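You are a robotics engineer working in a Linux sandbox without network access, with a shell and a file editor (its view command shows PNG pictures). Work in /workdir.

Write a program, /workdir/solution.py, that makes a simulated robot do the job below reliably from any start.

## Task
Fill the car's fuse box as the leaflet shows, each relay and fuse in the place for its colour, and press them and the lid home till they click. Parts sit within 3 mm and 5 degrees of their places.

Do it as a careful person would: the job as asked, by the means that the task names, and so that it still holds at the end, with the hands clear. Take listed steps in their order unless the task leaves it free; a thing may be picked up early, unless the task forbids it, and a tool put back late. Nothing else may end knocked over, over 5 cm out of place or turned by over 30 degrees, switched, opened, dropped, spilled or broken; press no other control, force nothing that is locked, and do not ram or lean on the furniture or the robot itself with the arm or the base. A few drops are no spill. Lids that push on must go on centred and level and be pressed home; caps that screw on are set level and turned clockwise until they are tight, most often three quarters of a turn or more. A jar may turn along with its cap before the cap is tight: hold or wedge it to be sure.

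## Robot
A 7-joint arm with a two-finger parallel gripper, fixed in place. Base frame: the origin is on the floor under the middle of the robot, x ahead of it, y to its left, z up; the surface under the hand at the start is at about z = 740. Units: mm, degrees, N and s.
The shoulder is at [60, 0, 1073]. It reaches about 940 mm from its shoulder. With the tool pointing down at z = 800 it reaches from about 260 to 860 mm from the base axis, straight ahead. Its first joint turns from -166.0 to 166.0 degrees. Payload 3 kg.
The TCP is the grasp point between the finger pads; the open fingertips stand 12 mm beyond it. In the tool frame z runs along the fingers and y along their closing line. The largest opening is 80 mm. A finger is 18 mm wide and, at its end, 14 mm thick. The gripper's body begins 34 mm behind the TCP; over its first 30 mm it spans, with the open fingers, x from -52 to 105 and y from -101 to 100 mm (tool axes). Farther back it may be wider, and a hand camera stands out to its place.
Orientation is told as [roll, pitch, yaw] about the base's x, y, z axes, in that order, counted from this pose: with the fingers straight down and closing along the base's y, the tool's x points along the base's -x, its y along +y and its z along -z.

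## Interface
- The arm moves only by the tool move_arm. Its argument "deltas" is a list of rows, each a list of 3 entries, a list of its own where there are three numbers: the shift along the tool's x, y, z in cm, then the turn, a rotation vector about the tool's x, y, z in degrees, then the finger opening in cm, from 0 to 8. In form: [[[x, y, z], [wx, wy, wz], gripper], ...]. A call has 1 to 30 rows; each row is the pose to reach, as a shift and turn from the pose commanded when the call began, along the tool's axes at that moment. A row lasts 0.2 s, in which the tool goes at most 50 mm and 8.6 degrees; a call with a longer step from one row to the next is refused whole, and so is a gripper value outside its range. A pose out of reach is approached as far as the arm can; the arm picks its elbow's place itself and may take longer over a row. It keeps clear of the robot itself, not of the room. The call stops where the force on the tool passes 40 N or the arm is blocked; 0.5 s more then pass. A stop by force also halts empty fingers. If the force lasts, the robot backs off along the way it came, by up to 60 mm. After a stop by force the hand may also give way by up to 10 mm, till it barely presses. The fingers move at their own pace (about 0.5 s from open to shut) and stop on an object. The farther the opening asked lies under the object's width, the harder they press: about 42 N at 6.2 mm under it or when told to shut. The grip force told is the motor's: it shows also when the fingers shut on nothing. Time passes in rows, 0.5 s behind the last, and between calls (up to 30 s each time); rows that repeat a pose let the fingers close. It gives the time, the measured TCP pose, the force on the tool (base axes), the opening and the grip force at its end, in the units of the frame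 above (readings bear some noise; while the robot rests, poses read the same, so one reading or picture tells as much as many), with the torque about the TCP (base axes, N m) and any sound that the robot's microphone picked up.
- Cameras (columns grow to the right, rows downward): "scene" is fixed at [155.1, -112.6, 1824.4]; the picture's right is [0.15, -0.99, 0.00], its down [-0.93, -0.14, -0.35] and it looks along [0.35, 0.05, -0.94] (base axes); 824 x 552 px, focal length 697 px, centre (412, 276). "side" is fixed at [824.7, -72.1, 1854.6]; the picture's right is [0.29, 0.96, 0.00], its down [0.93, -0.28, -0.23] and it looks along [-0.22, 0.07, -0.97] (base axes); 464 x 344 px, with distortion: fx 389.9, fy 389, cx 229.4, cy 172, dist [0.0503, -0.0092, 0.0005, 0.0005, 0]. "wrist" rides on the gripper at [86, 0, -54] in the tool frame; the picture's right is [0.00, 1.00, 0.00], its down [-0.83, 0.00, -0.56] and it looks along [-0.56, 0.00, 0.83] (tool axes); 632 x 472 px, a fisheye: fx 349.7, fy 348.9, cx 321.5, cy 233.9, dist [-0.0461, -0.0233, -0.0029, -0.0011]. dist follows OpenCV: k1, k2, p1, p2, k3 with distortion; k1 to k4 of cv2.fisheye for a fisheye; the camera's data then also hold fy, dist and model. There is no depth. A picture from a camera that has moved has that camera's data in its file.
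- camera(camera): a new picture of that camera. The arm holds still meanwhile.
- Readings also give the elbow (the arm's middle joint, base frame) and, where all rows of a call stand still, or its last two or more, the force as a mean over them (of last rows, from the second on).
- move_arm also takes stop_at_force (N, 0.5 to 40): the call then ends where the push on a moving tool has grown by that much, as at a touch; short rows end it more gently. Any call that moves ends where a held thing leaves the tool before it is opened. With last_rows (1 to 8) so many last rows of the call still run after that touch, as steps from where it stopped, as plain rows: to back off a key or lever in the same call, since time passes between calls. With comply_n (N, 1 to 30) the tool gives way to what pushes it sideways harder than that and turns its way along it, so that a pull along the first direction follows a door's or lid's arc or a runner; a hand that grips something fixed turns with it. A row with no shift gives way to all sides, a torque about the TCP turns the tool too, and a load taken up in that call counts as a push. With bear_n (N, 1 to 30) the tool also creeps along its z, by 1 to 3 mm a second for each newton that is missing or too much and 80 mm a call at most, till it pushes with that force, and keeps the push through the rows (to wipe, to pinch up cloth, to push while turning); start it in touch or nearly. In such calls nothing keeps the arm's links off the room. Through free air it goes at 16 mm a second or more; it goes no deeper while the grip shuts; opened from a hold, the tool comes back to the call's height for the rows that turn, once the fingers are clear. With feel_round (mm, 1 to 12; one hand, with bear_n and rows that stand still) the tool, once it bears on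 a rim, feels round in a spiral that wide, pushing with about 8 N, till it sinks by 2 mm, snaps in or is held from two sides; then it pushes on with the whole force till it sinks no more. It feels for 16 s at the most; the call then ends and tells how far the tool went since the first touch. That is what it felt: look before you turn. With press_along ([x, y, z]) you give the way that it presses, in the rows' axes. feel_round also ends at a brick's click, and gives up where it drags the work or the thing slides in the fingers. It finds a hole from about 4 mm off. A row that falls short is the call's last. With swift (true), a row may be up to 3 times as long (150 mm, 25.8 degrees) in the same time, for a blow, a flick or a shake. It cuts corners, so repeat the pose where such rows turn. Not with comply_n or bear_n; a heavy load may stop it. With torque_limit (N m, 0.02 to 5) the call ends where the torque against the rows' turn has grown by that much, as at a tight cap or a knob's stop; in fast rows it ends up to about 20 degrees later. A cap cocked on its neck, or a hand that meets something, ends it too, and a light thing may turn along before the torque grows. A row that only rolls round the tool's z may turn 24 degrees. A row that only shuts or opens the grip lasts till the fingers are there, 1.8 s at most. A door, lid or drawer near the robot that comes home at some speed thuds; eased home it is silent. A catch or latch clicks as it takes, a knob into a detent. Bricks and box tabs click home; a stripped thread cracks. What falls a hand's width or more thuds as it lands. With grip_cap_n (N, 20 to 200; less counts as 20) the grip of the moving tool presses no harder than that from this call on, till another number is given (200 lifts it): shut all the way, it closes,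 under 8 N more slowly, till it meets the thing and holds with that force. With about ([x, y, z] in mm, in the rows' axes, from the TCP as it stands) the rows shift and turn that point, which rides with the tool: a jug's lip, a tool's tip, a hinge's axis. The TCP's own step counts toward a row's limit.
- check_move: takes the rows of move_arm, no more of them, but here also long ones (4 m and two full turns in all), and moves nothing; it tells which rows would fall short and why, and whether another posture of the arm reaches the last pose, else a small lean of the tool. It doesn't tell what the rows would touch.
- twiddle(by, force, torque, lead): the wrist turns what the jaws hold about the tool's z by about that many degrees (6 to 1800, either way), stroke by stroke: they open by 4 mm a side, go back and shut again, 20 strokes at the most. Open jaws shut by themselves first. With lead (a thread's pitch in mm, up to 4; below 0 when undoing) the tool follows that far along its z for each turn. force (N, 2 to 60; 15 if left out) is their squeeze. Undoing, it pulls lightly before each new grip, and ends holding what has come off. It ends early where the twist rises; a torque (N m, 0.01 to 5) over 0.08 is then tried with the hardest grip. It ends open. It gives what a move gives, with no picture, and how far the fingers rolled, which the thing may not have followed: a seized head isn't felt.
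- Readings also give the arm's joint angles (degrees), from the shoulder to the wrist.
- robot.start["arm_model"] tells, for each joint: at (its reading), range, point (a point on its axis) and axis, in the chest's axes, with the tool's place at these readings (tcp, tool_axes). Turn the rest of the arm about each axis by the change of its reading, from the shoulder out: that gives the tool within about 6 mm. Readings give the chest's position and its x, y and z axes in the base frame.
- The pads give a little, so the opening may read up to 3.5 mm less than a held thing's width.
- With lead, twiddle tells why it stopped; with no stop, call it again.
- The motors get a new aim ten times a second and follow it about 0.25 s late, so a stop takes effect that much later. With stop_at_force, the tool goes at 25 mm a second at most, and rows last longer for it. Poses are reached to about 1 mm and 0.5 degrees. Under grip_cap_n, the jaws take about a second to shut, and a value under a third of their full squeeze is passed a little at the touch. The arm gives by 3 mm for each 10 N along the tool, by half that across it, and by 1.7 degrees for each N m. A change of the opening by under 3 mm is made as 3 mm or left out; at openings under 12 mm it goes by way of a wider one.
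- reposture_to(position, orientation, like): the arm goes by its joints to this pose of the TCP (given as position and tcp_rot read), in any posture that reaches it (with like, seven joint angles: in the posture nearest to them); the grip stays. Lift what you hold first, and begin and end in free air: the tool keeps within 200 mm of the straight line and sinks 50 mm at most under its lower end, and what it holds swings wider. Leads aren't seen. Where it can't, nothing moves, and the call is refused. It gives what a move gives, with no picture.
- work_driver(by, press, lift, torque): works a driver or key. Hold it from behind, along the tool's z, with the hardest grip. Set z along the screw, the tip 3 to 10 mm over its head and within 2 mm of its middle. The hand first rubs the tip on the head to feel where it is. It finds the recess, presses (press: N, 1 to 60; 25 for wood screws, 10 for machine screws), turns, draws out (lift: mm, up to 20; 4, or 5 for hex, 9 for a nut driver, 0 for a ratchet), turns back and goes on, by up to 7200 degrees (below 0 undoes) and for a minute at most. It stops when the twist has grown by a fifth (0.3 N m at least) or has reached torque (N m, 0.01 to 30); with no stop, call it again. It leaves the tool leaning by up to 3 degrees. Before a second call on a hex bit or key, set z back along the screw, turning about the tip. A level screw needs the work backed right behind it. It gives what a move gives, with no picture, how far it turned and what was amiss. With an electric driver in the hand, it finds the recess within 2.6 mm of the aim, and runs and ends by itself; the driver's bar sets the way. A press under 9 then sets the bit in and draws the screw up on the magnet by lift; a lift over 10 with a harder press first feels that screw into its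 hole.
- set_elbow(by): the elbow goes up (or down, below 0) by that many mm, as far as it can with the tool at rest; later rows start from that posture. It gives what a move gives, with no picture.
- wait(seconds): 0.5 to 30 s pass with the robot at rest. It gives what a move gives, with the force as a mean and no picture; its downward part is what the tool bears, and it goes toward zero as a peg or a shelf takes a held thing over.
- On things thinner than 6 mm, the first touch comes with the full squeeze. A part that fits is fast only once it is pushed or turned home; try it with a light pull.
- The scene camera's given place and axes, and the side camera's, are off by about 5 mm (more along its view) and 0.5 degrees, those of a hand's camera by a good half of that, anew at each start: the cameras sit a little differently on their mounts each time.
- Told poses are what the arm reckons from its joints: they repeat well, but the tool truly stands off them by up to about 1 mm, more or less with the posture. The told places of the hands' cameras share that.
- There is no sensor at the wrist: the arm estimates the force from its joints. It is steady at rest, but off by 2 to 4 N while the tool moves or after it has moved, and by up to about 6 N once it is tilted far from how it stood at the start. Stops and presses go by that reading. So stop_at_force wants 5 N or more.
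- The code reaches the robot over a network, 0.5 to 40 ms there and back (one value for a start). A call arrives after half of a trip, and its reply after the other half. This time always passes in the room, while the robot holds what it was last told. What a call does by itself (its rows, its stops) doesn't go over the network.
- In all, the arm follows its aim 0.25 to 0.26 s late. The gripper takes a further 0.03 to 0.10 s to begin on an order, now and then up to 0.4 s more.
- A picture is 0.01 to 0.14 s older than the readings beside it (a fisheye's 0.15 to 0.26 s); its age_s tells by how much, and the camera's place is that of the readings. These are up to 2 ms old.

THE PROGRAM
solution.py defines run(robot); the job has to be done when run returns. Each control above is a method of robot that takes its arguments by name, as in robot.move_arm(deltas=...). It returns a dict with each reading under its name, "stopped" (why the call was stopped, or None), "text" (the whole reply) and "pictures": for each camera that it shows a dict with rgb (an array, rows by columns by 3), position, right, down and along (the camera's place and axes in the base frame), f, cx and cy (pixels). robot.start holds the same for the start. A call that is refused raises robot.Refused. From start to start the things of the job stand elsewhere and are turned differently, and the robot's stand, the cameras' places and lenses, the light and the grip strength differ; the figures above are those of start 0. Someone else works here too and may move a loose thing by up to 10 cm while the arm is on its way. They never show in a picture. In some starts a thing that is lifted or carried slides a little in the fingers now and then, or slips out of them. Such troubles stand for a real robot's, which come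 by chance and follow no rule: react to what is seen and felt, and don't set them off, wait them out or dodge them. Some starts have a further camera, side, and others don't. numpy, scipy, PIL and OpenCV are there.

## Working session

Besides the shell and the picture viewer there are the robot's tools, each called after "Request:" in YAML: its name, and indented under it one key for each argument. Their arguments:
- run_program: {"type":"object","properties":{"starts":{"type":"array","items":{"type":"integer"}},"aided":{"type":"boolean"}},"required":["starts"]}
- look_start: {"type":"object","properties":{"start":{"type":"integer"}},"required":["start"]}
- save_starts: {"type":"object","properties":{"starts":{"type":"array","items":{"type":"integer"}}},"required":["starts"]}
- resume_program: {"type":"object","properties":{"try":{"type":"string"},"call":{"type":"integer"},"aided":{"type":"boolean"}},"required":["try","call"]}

Start 0 reads:
t: 0.0
position: [415.0, 250.9, 1030.8]
tcp_rot: [0.0, 0.1, 0.0]
wrist_force: [0.0, 0.0, 0.0]
wrist_torque: [0.0, 0.0, 0.0]
grip_width: 80.0
grasp_force: 0.0
joint angles: [35.3, -16.5, 0.0, 143.0, 0.0, 53.7, 35.2]
elbow: [51.1, -6.0, 1399.1]
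chest position: [-0.1, -0.1, 1072.9]
chest axes: [[1.0, 0.0, 0.0], [0.0, 1.0, 0.0], [0.0, 0.0, 1.0]]
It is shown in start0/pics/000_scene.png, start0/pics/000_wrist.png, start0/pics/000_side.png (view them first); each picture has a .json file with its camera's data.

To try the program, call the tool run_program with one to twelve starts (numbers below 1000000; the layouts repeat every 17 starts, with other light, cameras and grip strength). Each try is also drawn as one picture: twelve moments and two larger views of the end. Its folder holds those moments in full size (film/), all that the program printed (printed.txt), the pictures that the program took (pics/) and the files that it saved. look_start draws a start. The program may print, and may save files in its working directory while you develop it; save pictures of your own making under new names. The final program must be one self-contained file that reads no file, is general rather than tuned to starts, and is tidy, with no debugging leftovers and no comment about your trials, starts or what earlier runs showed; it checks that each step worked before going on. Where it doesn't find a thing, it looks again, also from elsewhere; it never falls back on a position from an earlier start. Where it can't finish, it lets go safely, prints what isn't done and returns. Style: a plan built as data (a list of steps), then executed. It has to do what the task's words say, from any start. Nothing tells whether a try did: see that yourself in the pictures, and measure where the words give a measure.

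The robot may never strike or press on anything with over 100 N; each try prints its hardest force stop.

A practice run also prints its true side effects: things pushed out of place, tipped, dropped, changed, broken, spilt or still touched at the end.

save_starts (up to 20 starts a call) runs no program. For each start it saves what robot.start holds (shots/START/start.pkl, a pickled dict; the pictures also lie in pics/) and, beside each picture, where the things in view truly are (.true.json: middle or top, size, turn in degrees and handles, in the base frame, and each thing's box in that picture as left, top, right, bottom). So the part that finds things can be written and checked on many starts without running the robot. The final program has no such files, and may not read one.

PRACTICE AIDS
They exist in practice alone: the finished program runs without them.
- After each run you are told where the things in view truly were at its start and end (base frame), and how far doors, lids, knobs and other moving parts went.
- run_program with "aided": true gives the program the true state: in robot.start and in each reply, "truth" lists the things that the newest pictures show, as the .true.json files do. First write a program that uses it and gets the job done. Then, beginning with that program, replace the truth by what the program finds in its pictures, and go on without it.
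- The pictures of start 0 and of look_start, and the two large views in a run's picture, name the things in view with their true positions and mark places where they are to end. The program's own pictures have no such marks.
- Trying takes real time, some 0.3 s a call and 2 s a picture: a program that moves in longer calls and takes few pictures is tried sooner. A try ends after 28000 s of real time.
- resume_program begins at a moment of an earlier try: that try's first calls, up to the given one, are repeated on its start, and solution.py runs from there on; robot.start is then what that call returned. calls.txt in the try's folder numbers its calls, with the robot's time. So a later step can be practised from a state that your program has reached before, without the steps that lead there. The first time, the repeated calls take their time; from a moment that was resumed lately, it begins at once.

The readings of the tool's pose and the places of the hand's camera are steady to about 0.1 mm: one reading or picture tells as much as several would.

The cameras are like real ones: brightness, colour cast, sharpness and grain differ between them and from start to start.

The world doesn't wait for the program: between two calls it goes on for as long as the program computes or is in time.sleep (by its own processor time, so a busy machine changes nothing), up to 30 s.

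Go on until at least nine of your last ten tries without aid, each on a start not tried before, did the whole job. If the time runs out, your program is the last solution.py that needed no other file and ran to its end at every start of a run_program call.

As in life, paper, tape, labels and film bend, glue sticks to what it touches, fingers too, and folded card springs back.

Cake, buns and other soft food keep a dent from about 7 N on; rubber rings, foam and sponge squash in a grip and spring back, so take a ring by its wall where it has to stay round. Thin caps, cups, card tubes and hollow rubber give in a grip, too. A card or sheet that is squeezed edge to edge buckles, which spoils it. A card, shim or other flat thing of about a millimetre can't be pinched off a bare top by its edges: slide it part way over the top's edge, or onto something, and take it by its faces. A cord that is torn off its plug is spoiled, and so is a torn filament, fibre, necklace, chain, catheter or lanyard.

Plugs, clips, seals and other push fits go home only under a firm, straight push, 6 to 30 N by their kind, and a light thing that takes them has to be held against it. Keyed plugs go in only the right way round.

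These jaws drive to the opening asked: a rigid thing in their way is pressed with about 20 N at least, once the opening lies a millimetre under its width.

```bash
cd /workdir; ls -laR . | head -50; cat start0/pics/*.json; nproc; free -g; python3 -V; pip list 2>/dev/null
```

```text
.:
total 16
drwxr-xr-x  4 agent agent 4096 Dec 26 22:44 .
drwxr-xr-x 22 root  root  4096 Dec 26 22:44 ..
drwxr-xr-x  2 agent agent 4096 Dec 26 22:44 pics
drwxr-xr-x  3 agent agent 4096 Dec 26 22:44 start0

./pics:
total 8
drwxr-xr-x 2 agent agent 4096 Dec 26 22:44 .
drwxr-xr-x 4 agent agent 4096 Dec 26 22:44 ..

./start0:
total 12
drwxr-xr-x 3 agent agent 4096 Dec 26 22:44 .
drwxr-xr-x 4 agent agent 4096 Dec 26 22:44 ..
drwxr-xr-x 2 agent agent 4096 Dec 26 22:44 pics

./start0/pics:
total 1304
drwxr-xr-x 2 agent agent   4096 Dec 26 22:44 .
drwxr-xr-x 3 agent agent   4096 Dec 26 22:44 ..
-rw-r--r-- 1 agent agent    196 Jan  1  1970 000_scene.json
-rw-r--r-- 1 agent agent 669660 Jan  1  1970 000_scene.png
-rw-r--r-- 1 agent agent    273 Jan  1  1970 000_side.json
-rw-r--r-- 1 agent agent 257996 Jan  1  1970 000_side.png
-rw-r--r-- 1 agent agent    273 Jan  1  1970 000_wrist.json
-rw-r--r-- 1 agent agent 381142 Jan  1  1970 000_wrist.png
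{"position": [155.1, -112.6, 1824.4], "right": [0.1535, -0.9882, 0.0], "down": [-0.9259, -0.1438, -0.3494], "along": [0.3453, 0.0536, -0.937], "f": 697.4, "cx": 412.0, "cy": 276.0, "age_s": 0.033}{"position": [824.7, -72.1, 1854.6], "right": [0.2925, 0.9563, 0.0], "down": [0.9307, -0.2847, -0.2295], "along": [-0.2195, 0.0671, -0.9733], "f": 389.9, "cx": 229.4, "cy": 172.0, "fy": 389.0, "dist": [0.0503, -0.0092, 0.0005, 0.0005, 0], "model": "radial", "age_s": 0.038}{"position": [328.1, 251.2, 1085.5], "right": [0.0001, 1.0, -0.0006], "down": [0.8284, 0.0003, 0.5601], "along": [0.5601, -0.0005, -0.8284], "f": 349.7, "cx": 321.5, "cy": 233.9, "fy": 348.9, "dist": [-0.0461, -0.0233, -0.0029, -0.0011], "model": "fisheye", "age_s": 0.205}2
               total        used        free      shared  buff/cache   available
Mem:               3           0           3           0           0           3
Swap:              0           0           0
Python 3.13.15
```

View /workdir/start0/pics/000_scene.png

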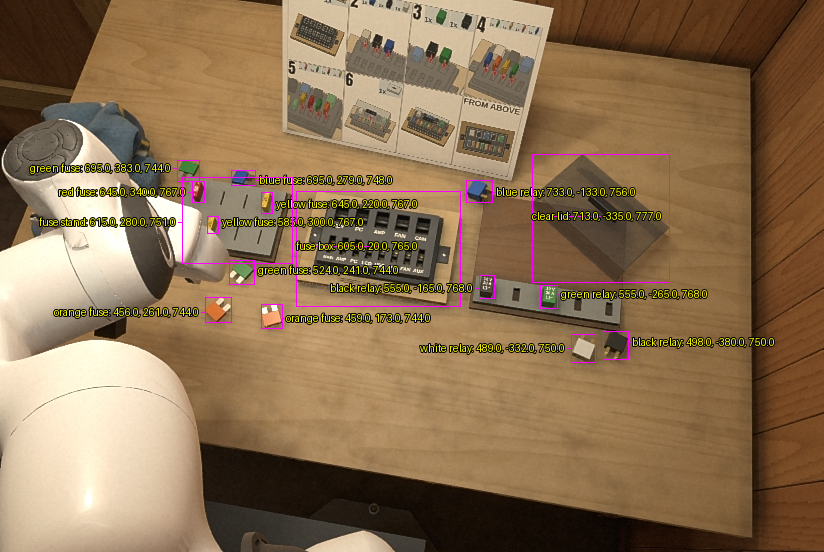

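View /workdir/start0/pics/000_wrist.png

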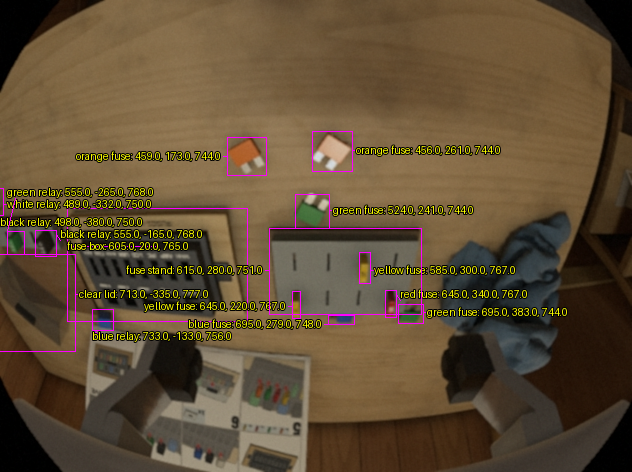

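View /workdir/start0/pics/000_side.png

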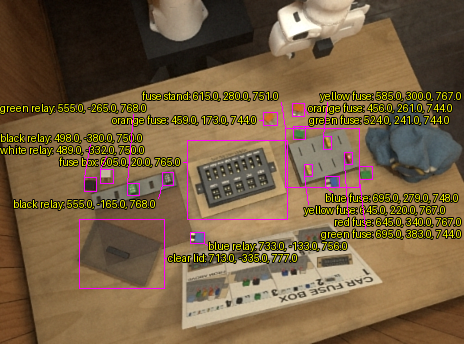

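Request:
save_starts:
  starts: [0,1,2,3,4,5,6,7,8,9,10,11,12,13,14,15,16]

```text
shots/0: start.pkl, pics/000_scene.true.json, pics/000_wrist.true.json, pics/000_side.true.json
shots/1: start.pkl, pics/000_scene.true.json, pics/000_wrist.true.json, pics/000_side.true.json
shots/2: start.pkl, pics/000_scene.true.json, pics/000_wrist.true.json, pics/000_side.true.json
shots/3: start.pkl, pics/000_scene.true.json, pics/000_wrist.true.json, pics/000_side.true.json
shots/4: start.pkl, pics/000_scene.true.json, pics/000_wrist.true.json, pics/000_side.true.json
shots/5: start.pkl, pics/000_scene.true.json, pics/000_wrist.true.json, pics/000_side.true.json
shots/6: start.pkl, pics/000_scene.true.json, pics/000_wrist.true.json, pics/000_side.true.json
shots/7: start.pkl, pics/000_scene.true.json, pics/000_wrist.true.json, pics/000_side.true.json
shots/8: start.pkl, pics/000_scene.true.json, pics/000_wrist.true.json, pics/000_side.true.json
shots/9: start.pkl, pics/000_scene.true.json, pics/000_wrist.true.json, pics/000_side.true.json
shots/10: start.pkl, pics/000_scene.true.json, pics/000_wrist.true.json, pics/000_side.true.json
shots/11: start.pkl, pics/000_scene.true.json, pics/000_wrist.true.json, pics/000_side.true.json
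shots/12: start.pkl, pics/000_scene.true.json, pics/000_wrist.true.json, pics/000_side.true.json
shots/13: start.pkl, pics/000_scene.true.json, pics/000_wrist.true.json, pics/000_side.true.json
shots/14: start.pkl, pics/000_scene.true.json, pics/000_wrist.true.json, pics/000_side.true.json
shots/15: start.pkl, pics/000_scene.true.json, pics/000_wrist.true.json, pics/000_side.true.json
shots/16: start.pkl, pics/000_scene.true.json, pics/000_wrist.true.json, pics/000_side.true.json
```

```bash
cd /workdir; ls -R shots/0 shots/1; cat shots/0/pics/000_scene.true.json; echo; python3 -c "
import pickle
d=pickle.load(open('shots/0/start.pkl','rb'))
for k,v in d.items():
    if k=='pictures':
        for c,p in v.items(): print(c,{a:(b if a!='rgb' else b.shape) for a,b in p.items()})
    else: print(k,v)
"; python3 -c "import cv2,scipy,numpy,PIL;print(cv2.__version__,scipy.__version__,numpy.__version__,PIL.__version__)"; python3 -c "import sklearn"; python3 -c "import torch"; python3 -c "import matplotlib"; which gcc g++ cc
```

```text
shots/0:
pics
start.pkl

shots/0/pics:
000_scene.json
000_scene.png
000_scene.true.json
000_side.json
000_side.png
000_side.true.json
000_wrist.json
000_wrist.png
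000_wrist.true.json

shots/1:
pics
start.pkl

shots/1/pics:
000_scene.json
000_scene.png
000_scene.true.json
000_side.json
000_side.png
000_side.true.json
000_wrist.json
000_wrist.png
000_wrist.true.json
{"time_s": 0.0, "things": [{"name": "fuse box", "centre": [605.0, 20.0, 765.0], "size": [250.0, 165.0, 50.0], "yaw": -90.0, "tilt": 0, "foot_top_z": [740.0, 790.0], "box": [296, 191, 460, 306]}, {"name": "blue fuse", "centre": [695.0, 279.0, 748.0], "size": [9.0, 29.0, 34.0], "yaw": -3.0, "tilt": 90, "foot_top_z": [740.0, 757.0], "box": [231, 170, 255, 185]}, {"name": "orange fuse", "centre": [456.0, 261.0, 744.0], "size": [9.0, 29.0, 34.0], "yaw": -33.0, "tilt": 90, "foot_top_z": [740.0, 749.0], "box": [205, 297, 231, 322]}, {"name": "yellow fuse", "centre": [645.0, 220.0, 767.0], "size": [9.0, 29.0, 34.0], "yaw": -90.0, "tilt": 0, "foot_top_z": [750.0, 785.0], "box": [261, 192, 272, 213]}, {"name": "green fuse", "centre": [524.0, 241.0, 744.0], "size": [9.0, 29.0, 34.0], "yaw": -141.0, "tilt": 90, "foot_top_z": [740.0, 749.0], "box": [229, 260, 254, 284]}, {"name": "yellow fuse", "centre": [585.0, 300.0, 767.0], "size": [9.0, 29.0, 34.0], "yaw": -90.0, "tilt": 0, "foot_top_z": [750.0, 785.0], "box": [207, 216, 218, 233]}, {"name": "red fuse", "centre": [645.0, 340.0, 767.0], "size": [9.0, 29.0, 34.0], "yaw": -90.0, "tilt": 0, "foot_top_z": [750.0, 785.0], "box": [192, 181, 204, 202]}, {"name": "green fuse", "centre": [695.0, 383.0, 744.0], "size": [9.0, 29.0, 34.0], "yaw": 170.0, "tilt": 90, "foot_top_z": [740.0, 749.0], "box": [177, 160, 199, 181]}, {"name": "orange fuse", "centre": [459.0, 173.0, 744.0], "size": [9.0, 29.0, 34.0], "yaw": 27.0, "tilt": 90, "foot_top_z": [740.0, 749.0], "box": [261, 304, 282, 328]}, {"name": "white relay", "centre": [489.0, -332.0, 750.0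], "size": [20.0, 28.0, 37.0], "yaw": -16.0, "tilt": 90, "foot_top_z": [740.0, 760.0], "box": [571, 334, 595, 362]}, {"name": "black relay", "centre": [555.0, -165.0, 768.0], "size": [20.0, 28.0, 37.0], "yaw": -90.0, "tilt": 0, "foot_top_z": [750.0, 787.0], "box": [479, 275, 494, 298]}, {"name": "blue relay", "centre": [733.0, -133.0, 756.0], "size": [20.0, 28.0, 37.0], "yaw": 68.0, "tilt": 110, "foot_top_z": [740.0, 771.0], "box": [466, 180, 492, 202]}, {"name": "black relay", "centre": [498.0, -380.0, 750.0], "size": [20.0, 28.0, 37.0], "yaw": 162.0, "tilt": 90, "foot_top_z": [740.0, 760.0], "box": [603, 331, 628, 359]}, {"name": "green relay", "centre": [555.0, -265.0, 768.0], "size": [20.0, 28.0, 37.0], "yaw": -90.0, "tilt": 0, "foot_top_z": [750.0, 787.0], "box": [540, 285, 557, 308]}, {"name": "clear lid", "centre": [713.0, -335.0, 777.0], "size": [191.0, 117.0, 65.0], "yaw": -127.0, "tilt": 5, "foot_top_z": [740.0, 815.0], "box": [532, 154, 669, 282]}, {"name": "fuse stand", "centre": [615.0, 280.0, 751.0], "size": [180.0, 130.0, 23.0], "yaw": -90.0, "tilt": 0, "foot_top_z": [740.0, 763.0], "box": [182, 177, 292, 263]}]}
stopped None
text t: 0.0
position: [415.0, 250.9, 1030.8]
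tcp_rot: [0.0, 0.1, 0.0]
wrist_force: [0.0, 0.0, 0.0]
wrist_torque: [0.0, 0.0, 0.0]
grip_width: 80.0
grasp_force: 0.0
joint angles: [35.3, -16.5, 0.0, 143.0, 0.0, 53.7, 35.2]
elbow: [51.1, -6.0, 1399.1]
chest position: [-0.1, -0.1, 1072.9]
chest axes: [[1.0, 0.0, 0.0], [0.0, 1.0, 0.0], [0.0, 0.0, 1.0]]
t 0.0
position [415.0, 250.9, 1030.8]
tcp_rot [0.0, 0.1, 0.0]
wrist_force [0.0, 0.0, 0.0]
wrist_torque [0.0, 0.0, 0.0]
grip_width 80.0
grasp_force 0.0
joint angles [35.3, -16.5, 0.0, 143.0, 0.0, 53.7, 35.2]
elbow [51.1, -6.0, 1399.1]
chest position [-0.1, -0.1, 1072.9]
chest axes [[1.0, 0.0, 0.0], [0.0, 1.0, 0.0], [0.0, 0.0, 1.0]]
scene {'position': array([ 155.1, -112.6, 1824.4]), 'right': array([ 0.1535, -0.9882,  0.    ]), 'down': array([-0.9259, -0.1438, -0.3494]), 'along': array([ 0.3453,  0.0536, -0.937 ]), 'f': 697.4, 'cx': 412.0, 'cy': 276.0, 'age_s': 0.033, 'rgb': (552, 824, 3)}
wrist {'position': array([ 328.1,  251.2, 1085.5]), 'right': array([ 1.e-04,  1.e+00, -6.e-04]), 'down': array([8.284e-01, 3.000e-04, 5.601e-01]), 'along': array([ 5.601e-01, -5.000e-04, -8.284e-01]), 'f': 349.7, 'cx': 321.5, 'cy': 233.9, 'fy': 348.9, 'dist': array([-0.0461, -0.0233, -0.0029, -0.0011]), 'model': 'fisheye', 'age_s': 0.205, 'rgb': (472, 632, 3)}
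side {'position': array([ 824.7,  -72.1, 1854.6]), 'right': array([0.2925, 0.9563, 0.    ]), 'down': array([ 0.9307, -0.2847, -0.2295]), 'along': array([-0.2195,  0.0671, -0.9733]), 'f': 389.9, 'cx': 229.4, 'cy': 172.0, 'fy': 389.0, 'dist': array([ 0.0503, -0.0092,  0.0005,  0.0005,  0.    ]), 'model': 'radial', 'age_s': 0.038, 'rgb': (344, 464, 3)}
arm_model {'at': [35.25, -16.54, -0.03, 142.97, 0.02, 53.68, 35.22], 'range': [[-164.0, 164.0], [-99.0, 99.0], [-164.0, 164.0], [6.0, 174.0], [-164.0, 164.0], [-33.0, 179.0], [-209.0, 119.0]], 'point': [[60.0, 0.0, 0.0], [60.0, 0.0, 0.0], [-13.5, -51.9, 302.9], [51.2, -6.3, 326.4], [343.5, 200.2, 164.8], [343.5, 200.2, 164.8], [415.2, 250.8, 57.6]], 'axis': [[0.0, 0.0, 1.0], [-0.5772, 0.8166, 0.0], [-0.2325, -0.1643, 0.9586], [-0.5768, 0.8169, 0.0001], [0.6572, 0.4642, -0.5938], [-0.5766, 0.817, 0.0005], [-0.0018, -0.0007, -1.0]], 'slides': [False, False, False, False, False, False, False], 'tcp': [415.1, 250.8, -42.4], 'tool_axes': [[-1.0, 0.0001, 0.0018], [0.0001, 1.0, -0.0007], [-0.0018, -0.0007, -1.0]]}
4.12.0 1.16.1 2.3.5 12.3.0Traceback (most recent call last):
  File "<string>", line 1, in <module>
    import sklearn
ModuleNotFoundError: No module named 'sklearn'
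Traceback (most recent call last):
  File "<string>", line 1, in <module>
    import torch
ModuleNotFoundError: No module named 'torch'
Traceback (most recent call last):
  File "<string>", line 1, in <module>
    import matplotlib
ModuleNotFoundError: No module named 'matplotlib'
which: no gcc in (/usr/local/sbin:/usr/local/bin:/usr/sbin:/usr/bin:/sbin:/bin)
which: no g++ in (/usr/local/sbin:/usr/local/bin:/usr/sbin:/usr/bin:/sbin:/bin)
which: no cc in (/usr/local/sbin:/usr/local/bin:/usr/sbin:/usr/bin:/sbin:/bin)
```

View /workdir/shots/0/pics/000_scene.png

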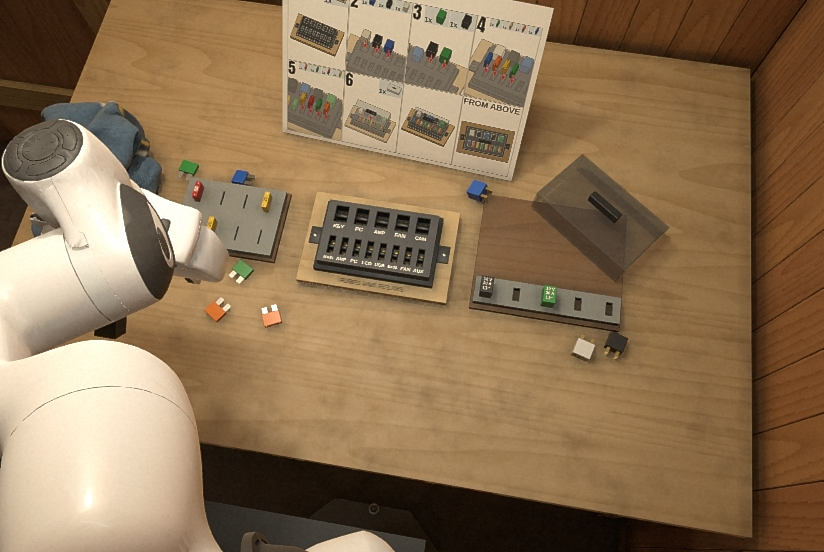

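```bash
cd /workdir; mkdir -p v; python3 -c "
import cv2,numpy as np
for g in range(0,17,4):
    ims=[]
    for s in range(g+1,min(g+5,17)):
        im=cv2.imread(f'shots/{s}/pics/000_scene.png'); print(s,im.shape)
        c=np.zeros((620,900,3),np.uint8); h,w=im.shape[:2]; k=min(620/h,900/w); im=cv2.resize(im,None,fx=k,fy=k); c[:im.shape[0],:im.shape[1]]=im[:620,:900]
        cv2.putText(c,str(s),(10,30),0,1,(0,255,255),2); ims.append(c)
    if not ims: break
    cv2.imwrite(f'v/m{g}.png',np.vstack([np.hstack(ims[:2]),np.hstack(ims[2:])]))
"
python3 -c "
import json,glob,pickle
for s in range(17):
    d=pickle.load(open(f'shots/{s}/start.pkl','rb'))
    print('---',s,d['position'],d['tcp_rot'],d['chest position'],[(k,v['rgb'].shape,v['f']) for k,v in d['pictures'].items()])
    T={}
    for f in glob.glob(f'shots/{s}/pics/*.true.json'):
        for t in json.load(open(f))['things']: T[(t['name'],tuple(t['centre']))]=t
    for k in sorted(T): t=T[k]; print('  ',t['name'],t['centre'],t['size'],t['yaw'],t['tilt'],t['foot_top_z'])
" > v/all_truth.txt; head -120 v/all_truth.txt
```

```text
1 (552, 824, 3)
2 (552, 824, 3)
3 (552, 824, 3)
4 (552, 824, 3)
5 (552, 824, 3)
6 (552, 824, 3)
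7 (552, 824, 3)
8 (552, 824, 3)
9 (552, 824, 3)
10 (552, 824, 3)
11 (552, 824, 3)
12 (552, 824, 3)
13 (552, 824, 3)
14 (552, 824, 3)
15 (552, 824, 3)
16 (552, 824, 3)
--- 0 [415.0, 250.9, 1030.8] [0.0, 0.1, 0.0] [-0.1, -0.1, 1072.9] [('scene', (552, 824, 3), 697.4), ('wrist', (472, 632, 3), 349.7), ('side', (344, 464, 3), 389.9)]
   black relay [498.0, -380.0, 750.0] [20.0, 28.0, 37.0] 162.0 90 [740.0, 760.0]
   black relay [555.0, -165.0, 768.0] [20.0, 28.0, 37.0] -90.0 0 [750.0, 787.0]
   blue fuse [695.0, 279.0, 748.0] [9.0, 29.0, 34.0] -3.0 90 [740.0, 757.0]
   blue relay [733.0, -133.0, 756.0] [20.0, 28.0, 37.0] 68.0 110 [740.0, 771.0]
   clear lid [713.0, -335.0, 777.0] [191.0, 117.0, 65.0] -127.0 5 [740.0, 815.0]
   fuse box [605.0, 20.0, 765.0] [250.0, 165.0, 50.0] -90.0 0 [740.0, 790.0]
   fuse stand [615.0, 280.0, 751.0] [180.0, 130.0, 23.0] -90.0 0 [740.0, 763.0]
   green fuse [524.0, 241.0, 744.0] [9.0, 29.0, 34.0] -141.0 90 [740.0, 749.0]
   green fuse [695.0, 383.0, 744.0] [9.0, 29.0, 34.0] 170.0 90 [740.0, 749.0]
   green relay [555.0, -265.0, 768.0] [20.0, 28.0, 37.0] -90.0 0 [750.0, 787.0]
   orange fuse [456.0, 261.0, 744.0] [9.0, 29.0, 34.0] -33.0 90 [740.0, 749.0]
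   orange fuse [459.0, 173.0, 744.0] [9.0, 29.0, 34.0] 27.0 90 [740.0, 749.0]
   red fuse [645.0, 340.0, 767.0] [9.0, 29.0, 34.0] -90.0 0 [750.0, 785.0]
   white relay [489.0, -332.0, 750.0] [20.0, 28.0, 37.0] -16.0 90 [740.0, 760.0]
   yellow fuse [585.0, 300.0, 767.0] [9.0, 29.0, 34.0] -90.0 0 [750.0, 785.0]
   yellow fuse [645.0, 220.0, 767.0] [9.0, 29.0, 34.0] -90.0 0 [750.0, 785.0]
--- 1 [374.0, 416.7, 1050.5] [0.0, 0.0, 0.1] [0.0, -0.2, 1072.9] [('scene', (552, 824, 3), 654.1), ('wrist', (472, 632, 3), 349.7), ('side', (344, 464, 3), 400.7)]
   black relay [564.0, 232.0, 750.0] [20.0, 28.0, 37.0] 94.0 90 [740.0, 760.0]
   black relay [674.0, 93.0, 750.0] [20.0, 28.0, 37.0] 99.0 90 [740.0, 760.0]
   blue fuse [285.0, 506.0, 744.0] [9.0, 29.0, 34.0] -170.0 90 [740.0, 749.0]
   blue relay [683.0, 345.0, 758.0] [20.0, 28.0, 37.0] 136.0 90 [748.0, 768.0]
   clear lid [843.0, 243.0, 780.0] [191.0, 117.0, 65.0] -150.0 0 [748.0, 813.0]
   fuse box [491.0, 397.0, 765.0] [250.0, 165.0, 50.0] 26.0 0 [740.0, 790.0]
   fuse stand [343.0, 598.0, 751.0] [180.0, 130.0, 23.0] -45.0 0 [740.0, 763.0]
   green fuse [279.0, 619.0, 767.0] [9.0, 29.0, 34.0] -45.0 0 [750.0, 785.0]
   green fuse [411.0, 651.0, 744.0] [9.0, 29.0, 34.0] -177.0 90 [740.0, 749.0]
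   green relay [688.0, 175.0, 768.0] [20.0, 28.0, 37.0] -44.0 0 [750.0, 787.0]
   orange fuse [215.0, 630.0, 744.0] [9.0, 29.0, 34.0] -145.0 90 [740.0, 749.0]
   orange fuse [364.0, 534.0, 767.0] [9.0, 29.0, 34.0] -45.0 0 [750.0, 785.0]
   red fuse [473.0, 567.0, 744.0] [9.0, 29.0, 34.0] -29.0 90 [740.0, 749.0]
   white relay [734.0, 26.0, 750.0] [20.0, 28.0, 37.0] -26.0 90 [740.0, 760.0]
   yellow fuse [364.0, 708.0, 744.0] [9.0, 29.0, 34.0] 115.0 90 [740.0, 749.0]
   yellow fuse [370.0, 479.0, 747.0] [9.0, 29.0, 34.0] -65.0 98 [740.0, 754.0]
--- 2 [487.5, 62.3, 1030.3] [0.0, 0.0, 0.0] [-0.1, 0.1, 1072.9] [('scene', (552, 824, 3), 693.8), ('wrist', (472, 632, 3), 349.7), ('side', (344, 464, 3), 403.6)]
   black relay [594.0, 236.0, 750.0] [20.0, 28.0, 37.0] 135.0 90 [740.0, 760.0]
   black relay [761.0, 50.0, 750.0] [20.0, 28.0, 37.0] 108.0 90 [740.0, 760.0]
   blue fuse [395.0, 679.0, 767.0] [9.0, 29.0, 34.0] -46.0 0 [750.0, 785.0]
   blue relay [698.0, 234.0, 768.0] [20.0, 28.0, 37.0] -48.0 0 [750.0, 787.0]
   clear lid [817.0, 275.0, 780.0] [191.0, 117.0, 65.0] -48.0 0 [748.0, 813.0]
   fuse box [578.0, 398.0, 765.0] [250.0, 165.0, 50.0] 41.0 0 [740.0, 790.0]
   green fuse [324.0, 666.0, 767.0] [9.0, 29.0, 34.0] -46.0 0 [750.0, 785.0]
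   green fuse [423.0, 650.0, 767.0] [9.0, 29.0, 34.0] -46.0 0 [750.0, 785.0]
   green relay [732.0, 197.0, 768.0] [20.0, 28.0, 37.0] -48.0 0 [750.0, 787.0]
   orange fuse [380.0, 608.0, 767.0] [9.0, 29.0, 34.0] -46.0 0 [750.0, 785.0]
   orange fuse [481.0, 659.0, 747.0] [9.0, 29.0, 34.0] 44.0 98 [740.0, 754.0]
   red fuse [421.0, 725.0, 747.0] [9.0, 29.0, 34.0] 8.0 99 [740.0, 754.0]
   relay stand [787.0, 248.0, 750.0] [245.0, 210.0, 21.0] -48.0 0 [740.0, 761.0]
   white relay [695.0, 109.0, 750.0] [20.0, 28.0, 37.0] -78.0 90 [740.0, 760.0]
   yellow fuse [338.0, 741.0, 748.0] [9.0, 29.0, 34.0] 132.0 90 [740.0, 757.0]
   yellow fuse [451.0, 621.0, 767.0] [9.0, 29.0, 34.0] -46.0 0 [750.0, 785.0]
--- 3 [490.5, 238.4, 1014.2] [0.0, 0.0, 0.0] [0.0, -0.2, 1073.0] [('scene', (552, 824, 3), 728.7), ('wrist', (472, 632, 3), 349.7), ('side', (344, 464, 3), 443.7)]
   black relay [469.0, -498.0, 750.0] [20.0, 28.0, 37.0] 165.0 90 [740.0, 760.0]
   black relay [546.0, -276.0, 750.0] [20.0, 28.0, 37.0] -5.0 90 [740.0, 760.0]
   blue fuse [533.0, 223.0, 744.0] [9.0, 29.0, 34.0] -81.0 90 [740.0, 749.0]
   blue relay [663.0, -283.0, 756.0] [20.0, 28.0, 37.0] 90.0 100 [740.0, 771.0]
   clear lid [691.0, -479.0, 780.0] [191.0, 117.0, 65.0] -122.0 0 [748.0, 813.0]
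   fuse box [605.0, -130.0, 765.0] [250.0, 165.0, 50.0] -90.0 0 [740.0, 790.0]
   fuse stand [615.0, 130.0, 751.0] [180.0, 130.0, 23.0] -90.0 0 [740.0, 763.0]
   green fuse [602.0, 242.0, 744.0] [9.0, 29.0, 34.0] -41.0 90 [740.0, 749.0]
   green fuse [699.0, 46.0, 744.0] [9.0, 29.0, 34.0] -113.0 90 [740.0, 749.0]
   green relay [555.0, -415.0, 768.0] [20.0, 28.0, 37.0] -90.0 0 [750.0, 787.0]
   orange fuse [532.0, 130.0, 744.0] [9.0, 29.0, 34.0] -112.0 90 [740.0, 749.0]
   orange fuse [638.0, 24.0, 744.0] [9.0, 29.0, 34.0] 80.0 90 [740.0, 749.0]
   red fuse [645.0, 190.0, 767.0] [9.0, 29.0, 34.0] -90.0 0 [750.0, 785.0]
   white relay [555.0, -465.0, 768.0] [20.0, 28.0, 37.0] -90.0 0 [750.0, 787.0]
   yellow fuse [585.0, 150.0, 767.0] [9.0, 29.0, 34.0] -90.0 0 [750.0, 785.0]
   yellow fuse [645.0, 70.0, 767.0] [9.0, 29.0, 34.0] -90.0 0 [750.0, 785.0]
--- 4 [140.7, 499.7, 1072.6] [0.0, 0.0, -0.1] [-0.0, -0.1, 1072.9] [('scene', (552, 824, 3), 654.0), ('wrist', (472, 632, 3), 349.7), ('side', (344, 464, 3), 411.5)]
   black relay [555.0, 378.0, 750.0] [20.0, 28.0, 37.0] 29.0 90 [740.0, 760.0]
   black relay [728.0, 151.0, 750.0] [20.0, 28.0, 37.0] 142.0 90 [740.0, 760.0]
   blue fuse [315.0, 739.0, 767.0] [9.0, 29.0, 34.0] -45.0 0 [750.0, 785.0]
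   blue relay [647.0, 457.0, 756.0] [20.0, 28.0, 37.0] 135.0 100 [740.0, 772.0]
   clear lid [812.0, 354.0, 779.0] [191.0, 117.0, 65.0] 160.0 4 [740.0, 819.0]
   fuse box [459.0, 528.0, 765.0] [250.0, 165.0, 50.0] -117.0 0 [740.0, 790.0]
   fuse stand [308.0, 704.0, 751.0] [180.0, 130.0, 23.0] -45.0 0 [740.0, 763.0]
   green fuse [338.0, 611.0, 768.0] [9.0, 29.0, 34.0] -135.0 0 [751.0, 785.0]
   green fuse [376.0, 766.0, 744.0] [9.0, 29.0, 34.0] -176.0 90 [740.0, 749.0]
   green relay [651.0, 276.0, 768.0] [20.0, 28.0, 37.0] -45.0 0 [750.0, 787.0]
   orange fuse [238.0, 661.0, 747.0] [9.0, 29.0, 34.0] -146.0 98 [740.0, 754.0]
   orange fuse [381.0, 634.0, 749.0] [9.0, 29.0, 34.0] -45.0 90 [740.0, 758.0]
   red fuse [197.0, 683.0, 744.0] [9.0, 29.0, 34.0] 19.0 90 [740.0, 749.0]
   white relay [752.0, 238.0, 758.0] [20.0, 28.0, 37.0] -40.0 90 [748.0, 768.0]
   yellow fuse [231.0, 774.0, 749.0] [9.0, 29.0, 34.0] 143.0 90 [740.0, 757.0]
   yellow fuse [406.0, 716.0, 747.0] [9.0, 29.0, 34.0] -141.0 98 [740.0, 754.0]
--- 5 [321.6, 458.6, 1079.9] [0.0, -0.1, 0.0] [-0.0, -0.1, 1073.0] [('scene', (552, 824, 3), 684.1), ('wrist', (472, 632, 3), 349.7), ('side', (344, 464, 3), 381.8)]
   black relay [466.0, 324.0, 750.0] [20.0, 28.0, 37.0] 127.0 90 [740.0, 760.0]
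   black relay [605.0, 184.0, 754.0] [20.0, 28.0, 37.0] -135.0 84 [739.0, 769.0]
   blue fuse [179.0, 791.0, 747.0] [9.0, 29.0, 34.0] 135.0 98 [740.0, 754.0]
   blue relay [542.0, 413.0, 758.0] [20.0, 28.0, 37.0] 128.0 90 [748.0, 768.0]
   clear lid [661.0, 357.0, 780.0] [191.0, 117.0, 65.0] -45.0 0 [748.0, 813.0]
   fuse box [414.0, 513.0, 765.0] [250.0, 165.0, 50.0] -45.0 0 [740.0, 790.0]
   fuse stand [237.0, 704.0, 751.0] [180.0, 130.0, 23.0] -45.0 0 [740.0, 763.0]
   green fuse [201.0, 630.0, 747.0] [9.0, 29.0, 34.0] -137.0 98 [740.0, 754.0]
   green fuse [355.0, 716.0, 744.0] [9.0, 29.0, 34.0] 175.0 90 [740.0, 749.0]
   green relay [580.0, 276.0, 768.0] [20.0, 28.0, 37.0] -45.0 0 [750.0, 787.0]
   orange fuse [103.0, 541.0, 744.0] [9.0, 29.0, 34.0] 113.0 90 [740.0, 749.0]
   orange fuse [315.0, 765.0, 744.0] [9.0, 29.0, 34.0] 52.0 90 [740.0, 749.0]
   red fuse [216.0, 767.0, 767.0] [9.0, 29.0, 34.0] -45.0 0 [750.0, 785.0]
   white relay [722.0, 230.0, 756.0] [20.0, 28.0, 37.0] -56.0 110 [740.0, 771.0]
   yellow fuse [202.0, 697.0, 767.0] [9.0, 29.0, 34.0] -45.0 0 [750.0, 785.0]
   yellow fuse [215.0, 822.0, 751.0] [9.0, 29.0, 34.0] 154.0 114 [740.0, 762.0]
--- 6 [216.7, 498.0, 1068.8] [-0.1, 0.0, 0.1] [-0.1, -0.2, 1072.8] [('scene', (552, 824, 3), 637.3), ('wrist', (472, 632, 3), 349.7), ('side', (344, 464, 3), 460.4)]
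   black relay [633.0, 206.0, 750.0] [20.0, 28.0, 37.0] 133.0 90 [740.0, 760.0]
   black relay [825.0, 36.0, 750.0] [20.0, 28.0, 37.0] 65.0 90 [740.0, 760.0]
   blue fuse [491.0, 532.0, 749.0] [9.0, 29.0, 34.0] -45.0 90 [740.0, 758.0]
   blue relay [738.0, 201.0, 768.0] [20.0, 28.0, 37.0] -47.0 0 [750.0, 787.0]
   clear lid [923.0, 227.0, 780.0] [191.0, 117.0, 65.0] -8.0 0 [748.0, 813.0]
   fuse box [603.0, 415.0, 765.0] [250.0, 165.0, 50.0] -65.0 0 [740.0, 790.0]
   fuse stand [414.0, 597.0, 751.0] [180.0, 130.0, 23.0] -45.0 0 [740.0, 763.0]
   green fuse [294.0, 616.0, 747.0] [9.0, 29.0, 34.0] 131.0 100 [740.0, 755.0]
   green fuse [499.0, 670.0, 744.0] [9.0, 29.0, 34.0] 22.0 90 [740.0, 749.0]
   green relay [772.0, 165.0, 768.0] [20.0, 28.0, 37.0] -47.0 0 [750.0, 787.0]
   orange fuse [435.0, 534.0, 767.0] [9.0, 29.0, 34.0] -45.0 0 [750.0, 785.0]
   orange fuse [511.0, 625.0, 744.0] [9.0, 29.0, 34.0] 122.0 90 [740.0, 749.0]
   red fuse [392.0, 661.0, 767.0] [9.0, 29.0, 34.0] -45.0 0 [750.0, 785.0]
   white relay [747.0, 100.0, 750.0] [20.0, 28.0, 37.0] -17.0 90 [740.0, 760.0]
   yellow fuse [457.0, 496.0, 749.0] [9.0, 29.0, 34.0] -47.0 90 [740.0, 758.0]
   yellow fuse [477.0, 576.0, 767.0] [9.0, 29.0, 34.0] -45.0 0 [750.0, 785.0]
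--- 7 [403.2, -127.1, 1014.7] [0.0, 0.0, 0.1] [-0.1, 0.0, 1073.1] [('scene', (552, 824, 3), 758.3), ('wrist', (472, 632, 3), 349.7), ('side', (344, 464, 3), 440.8)]
```

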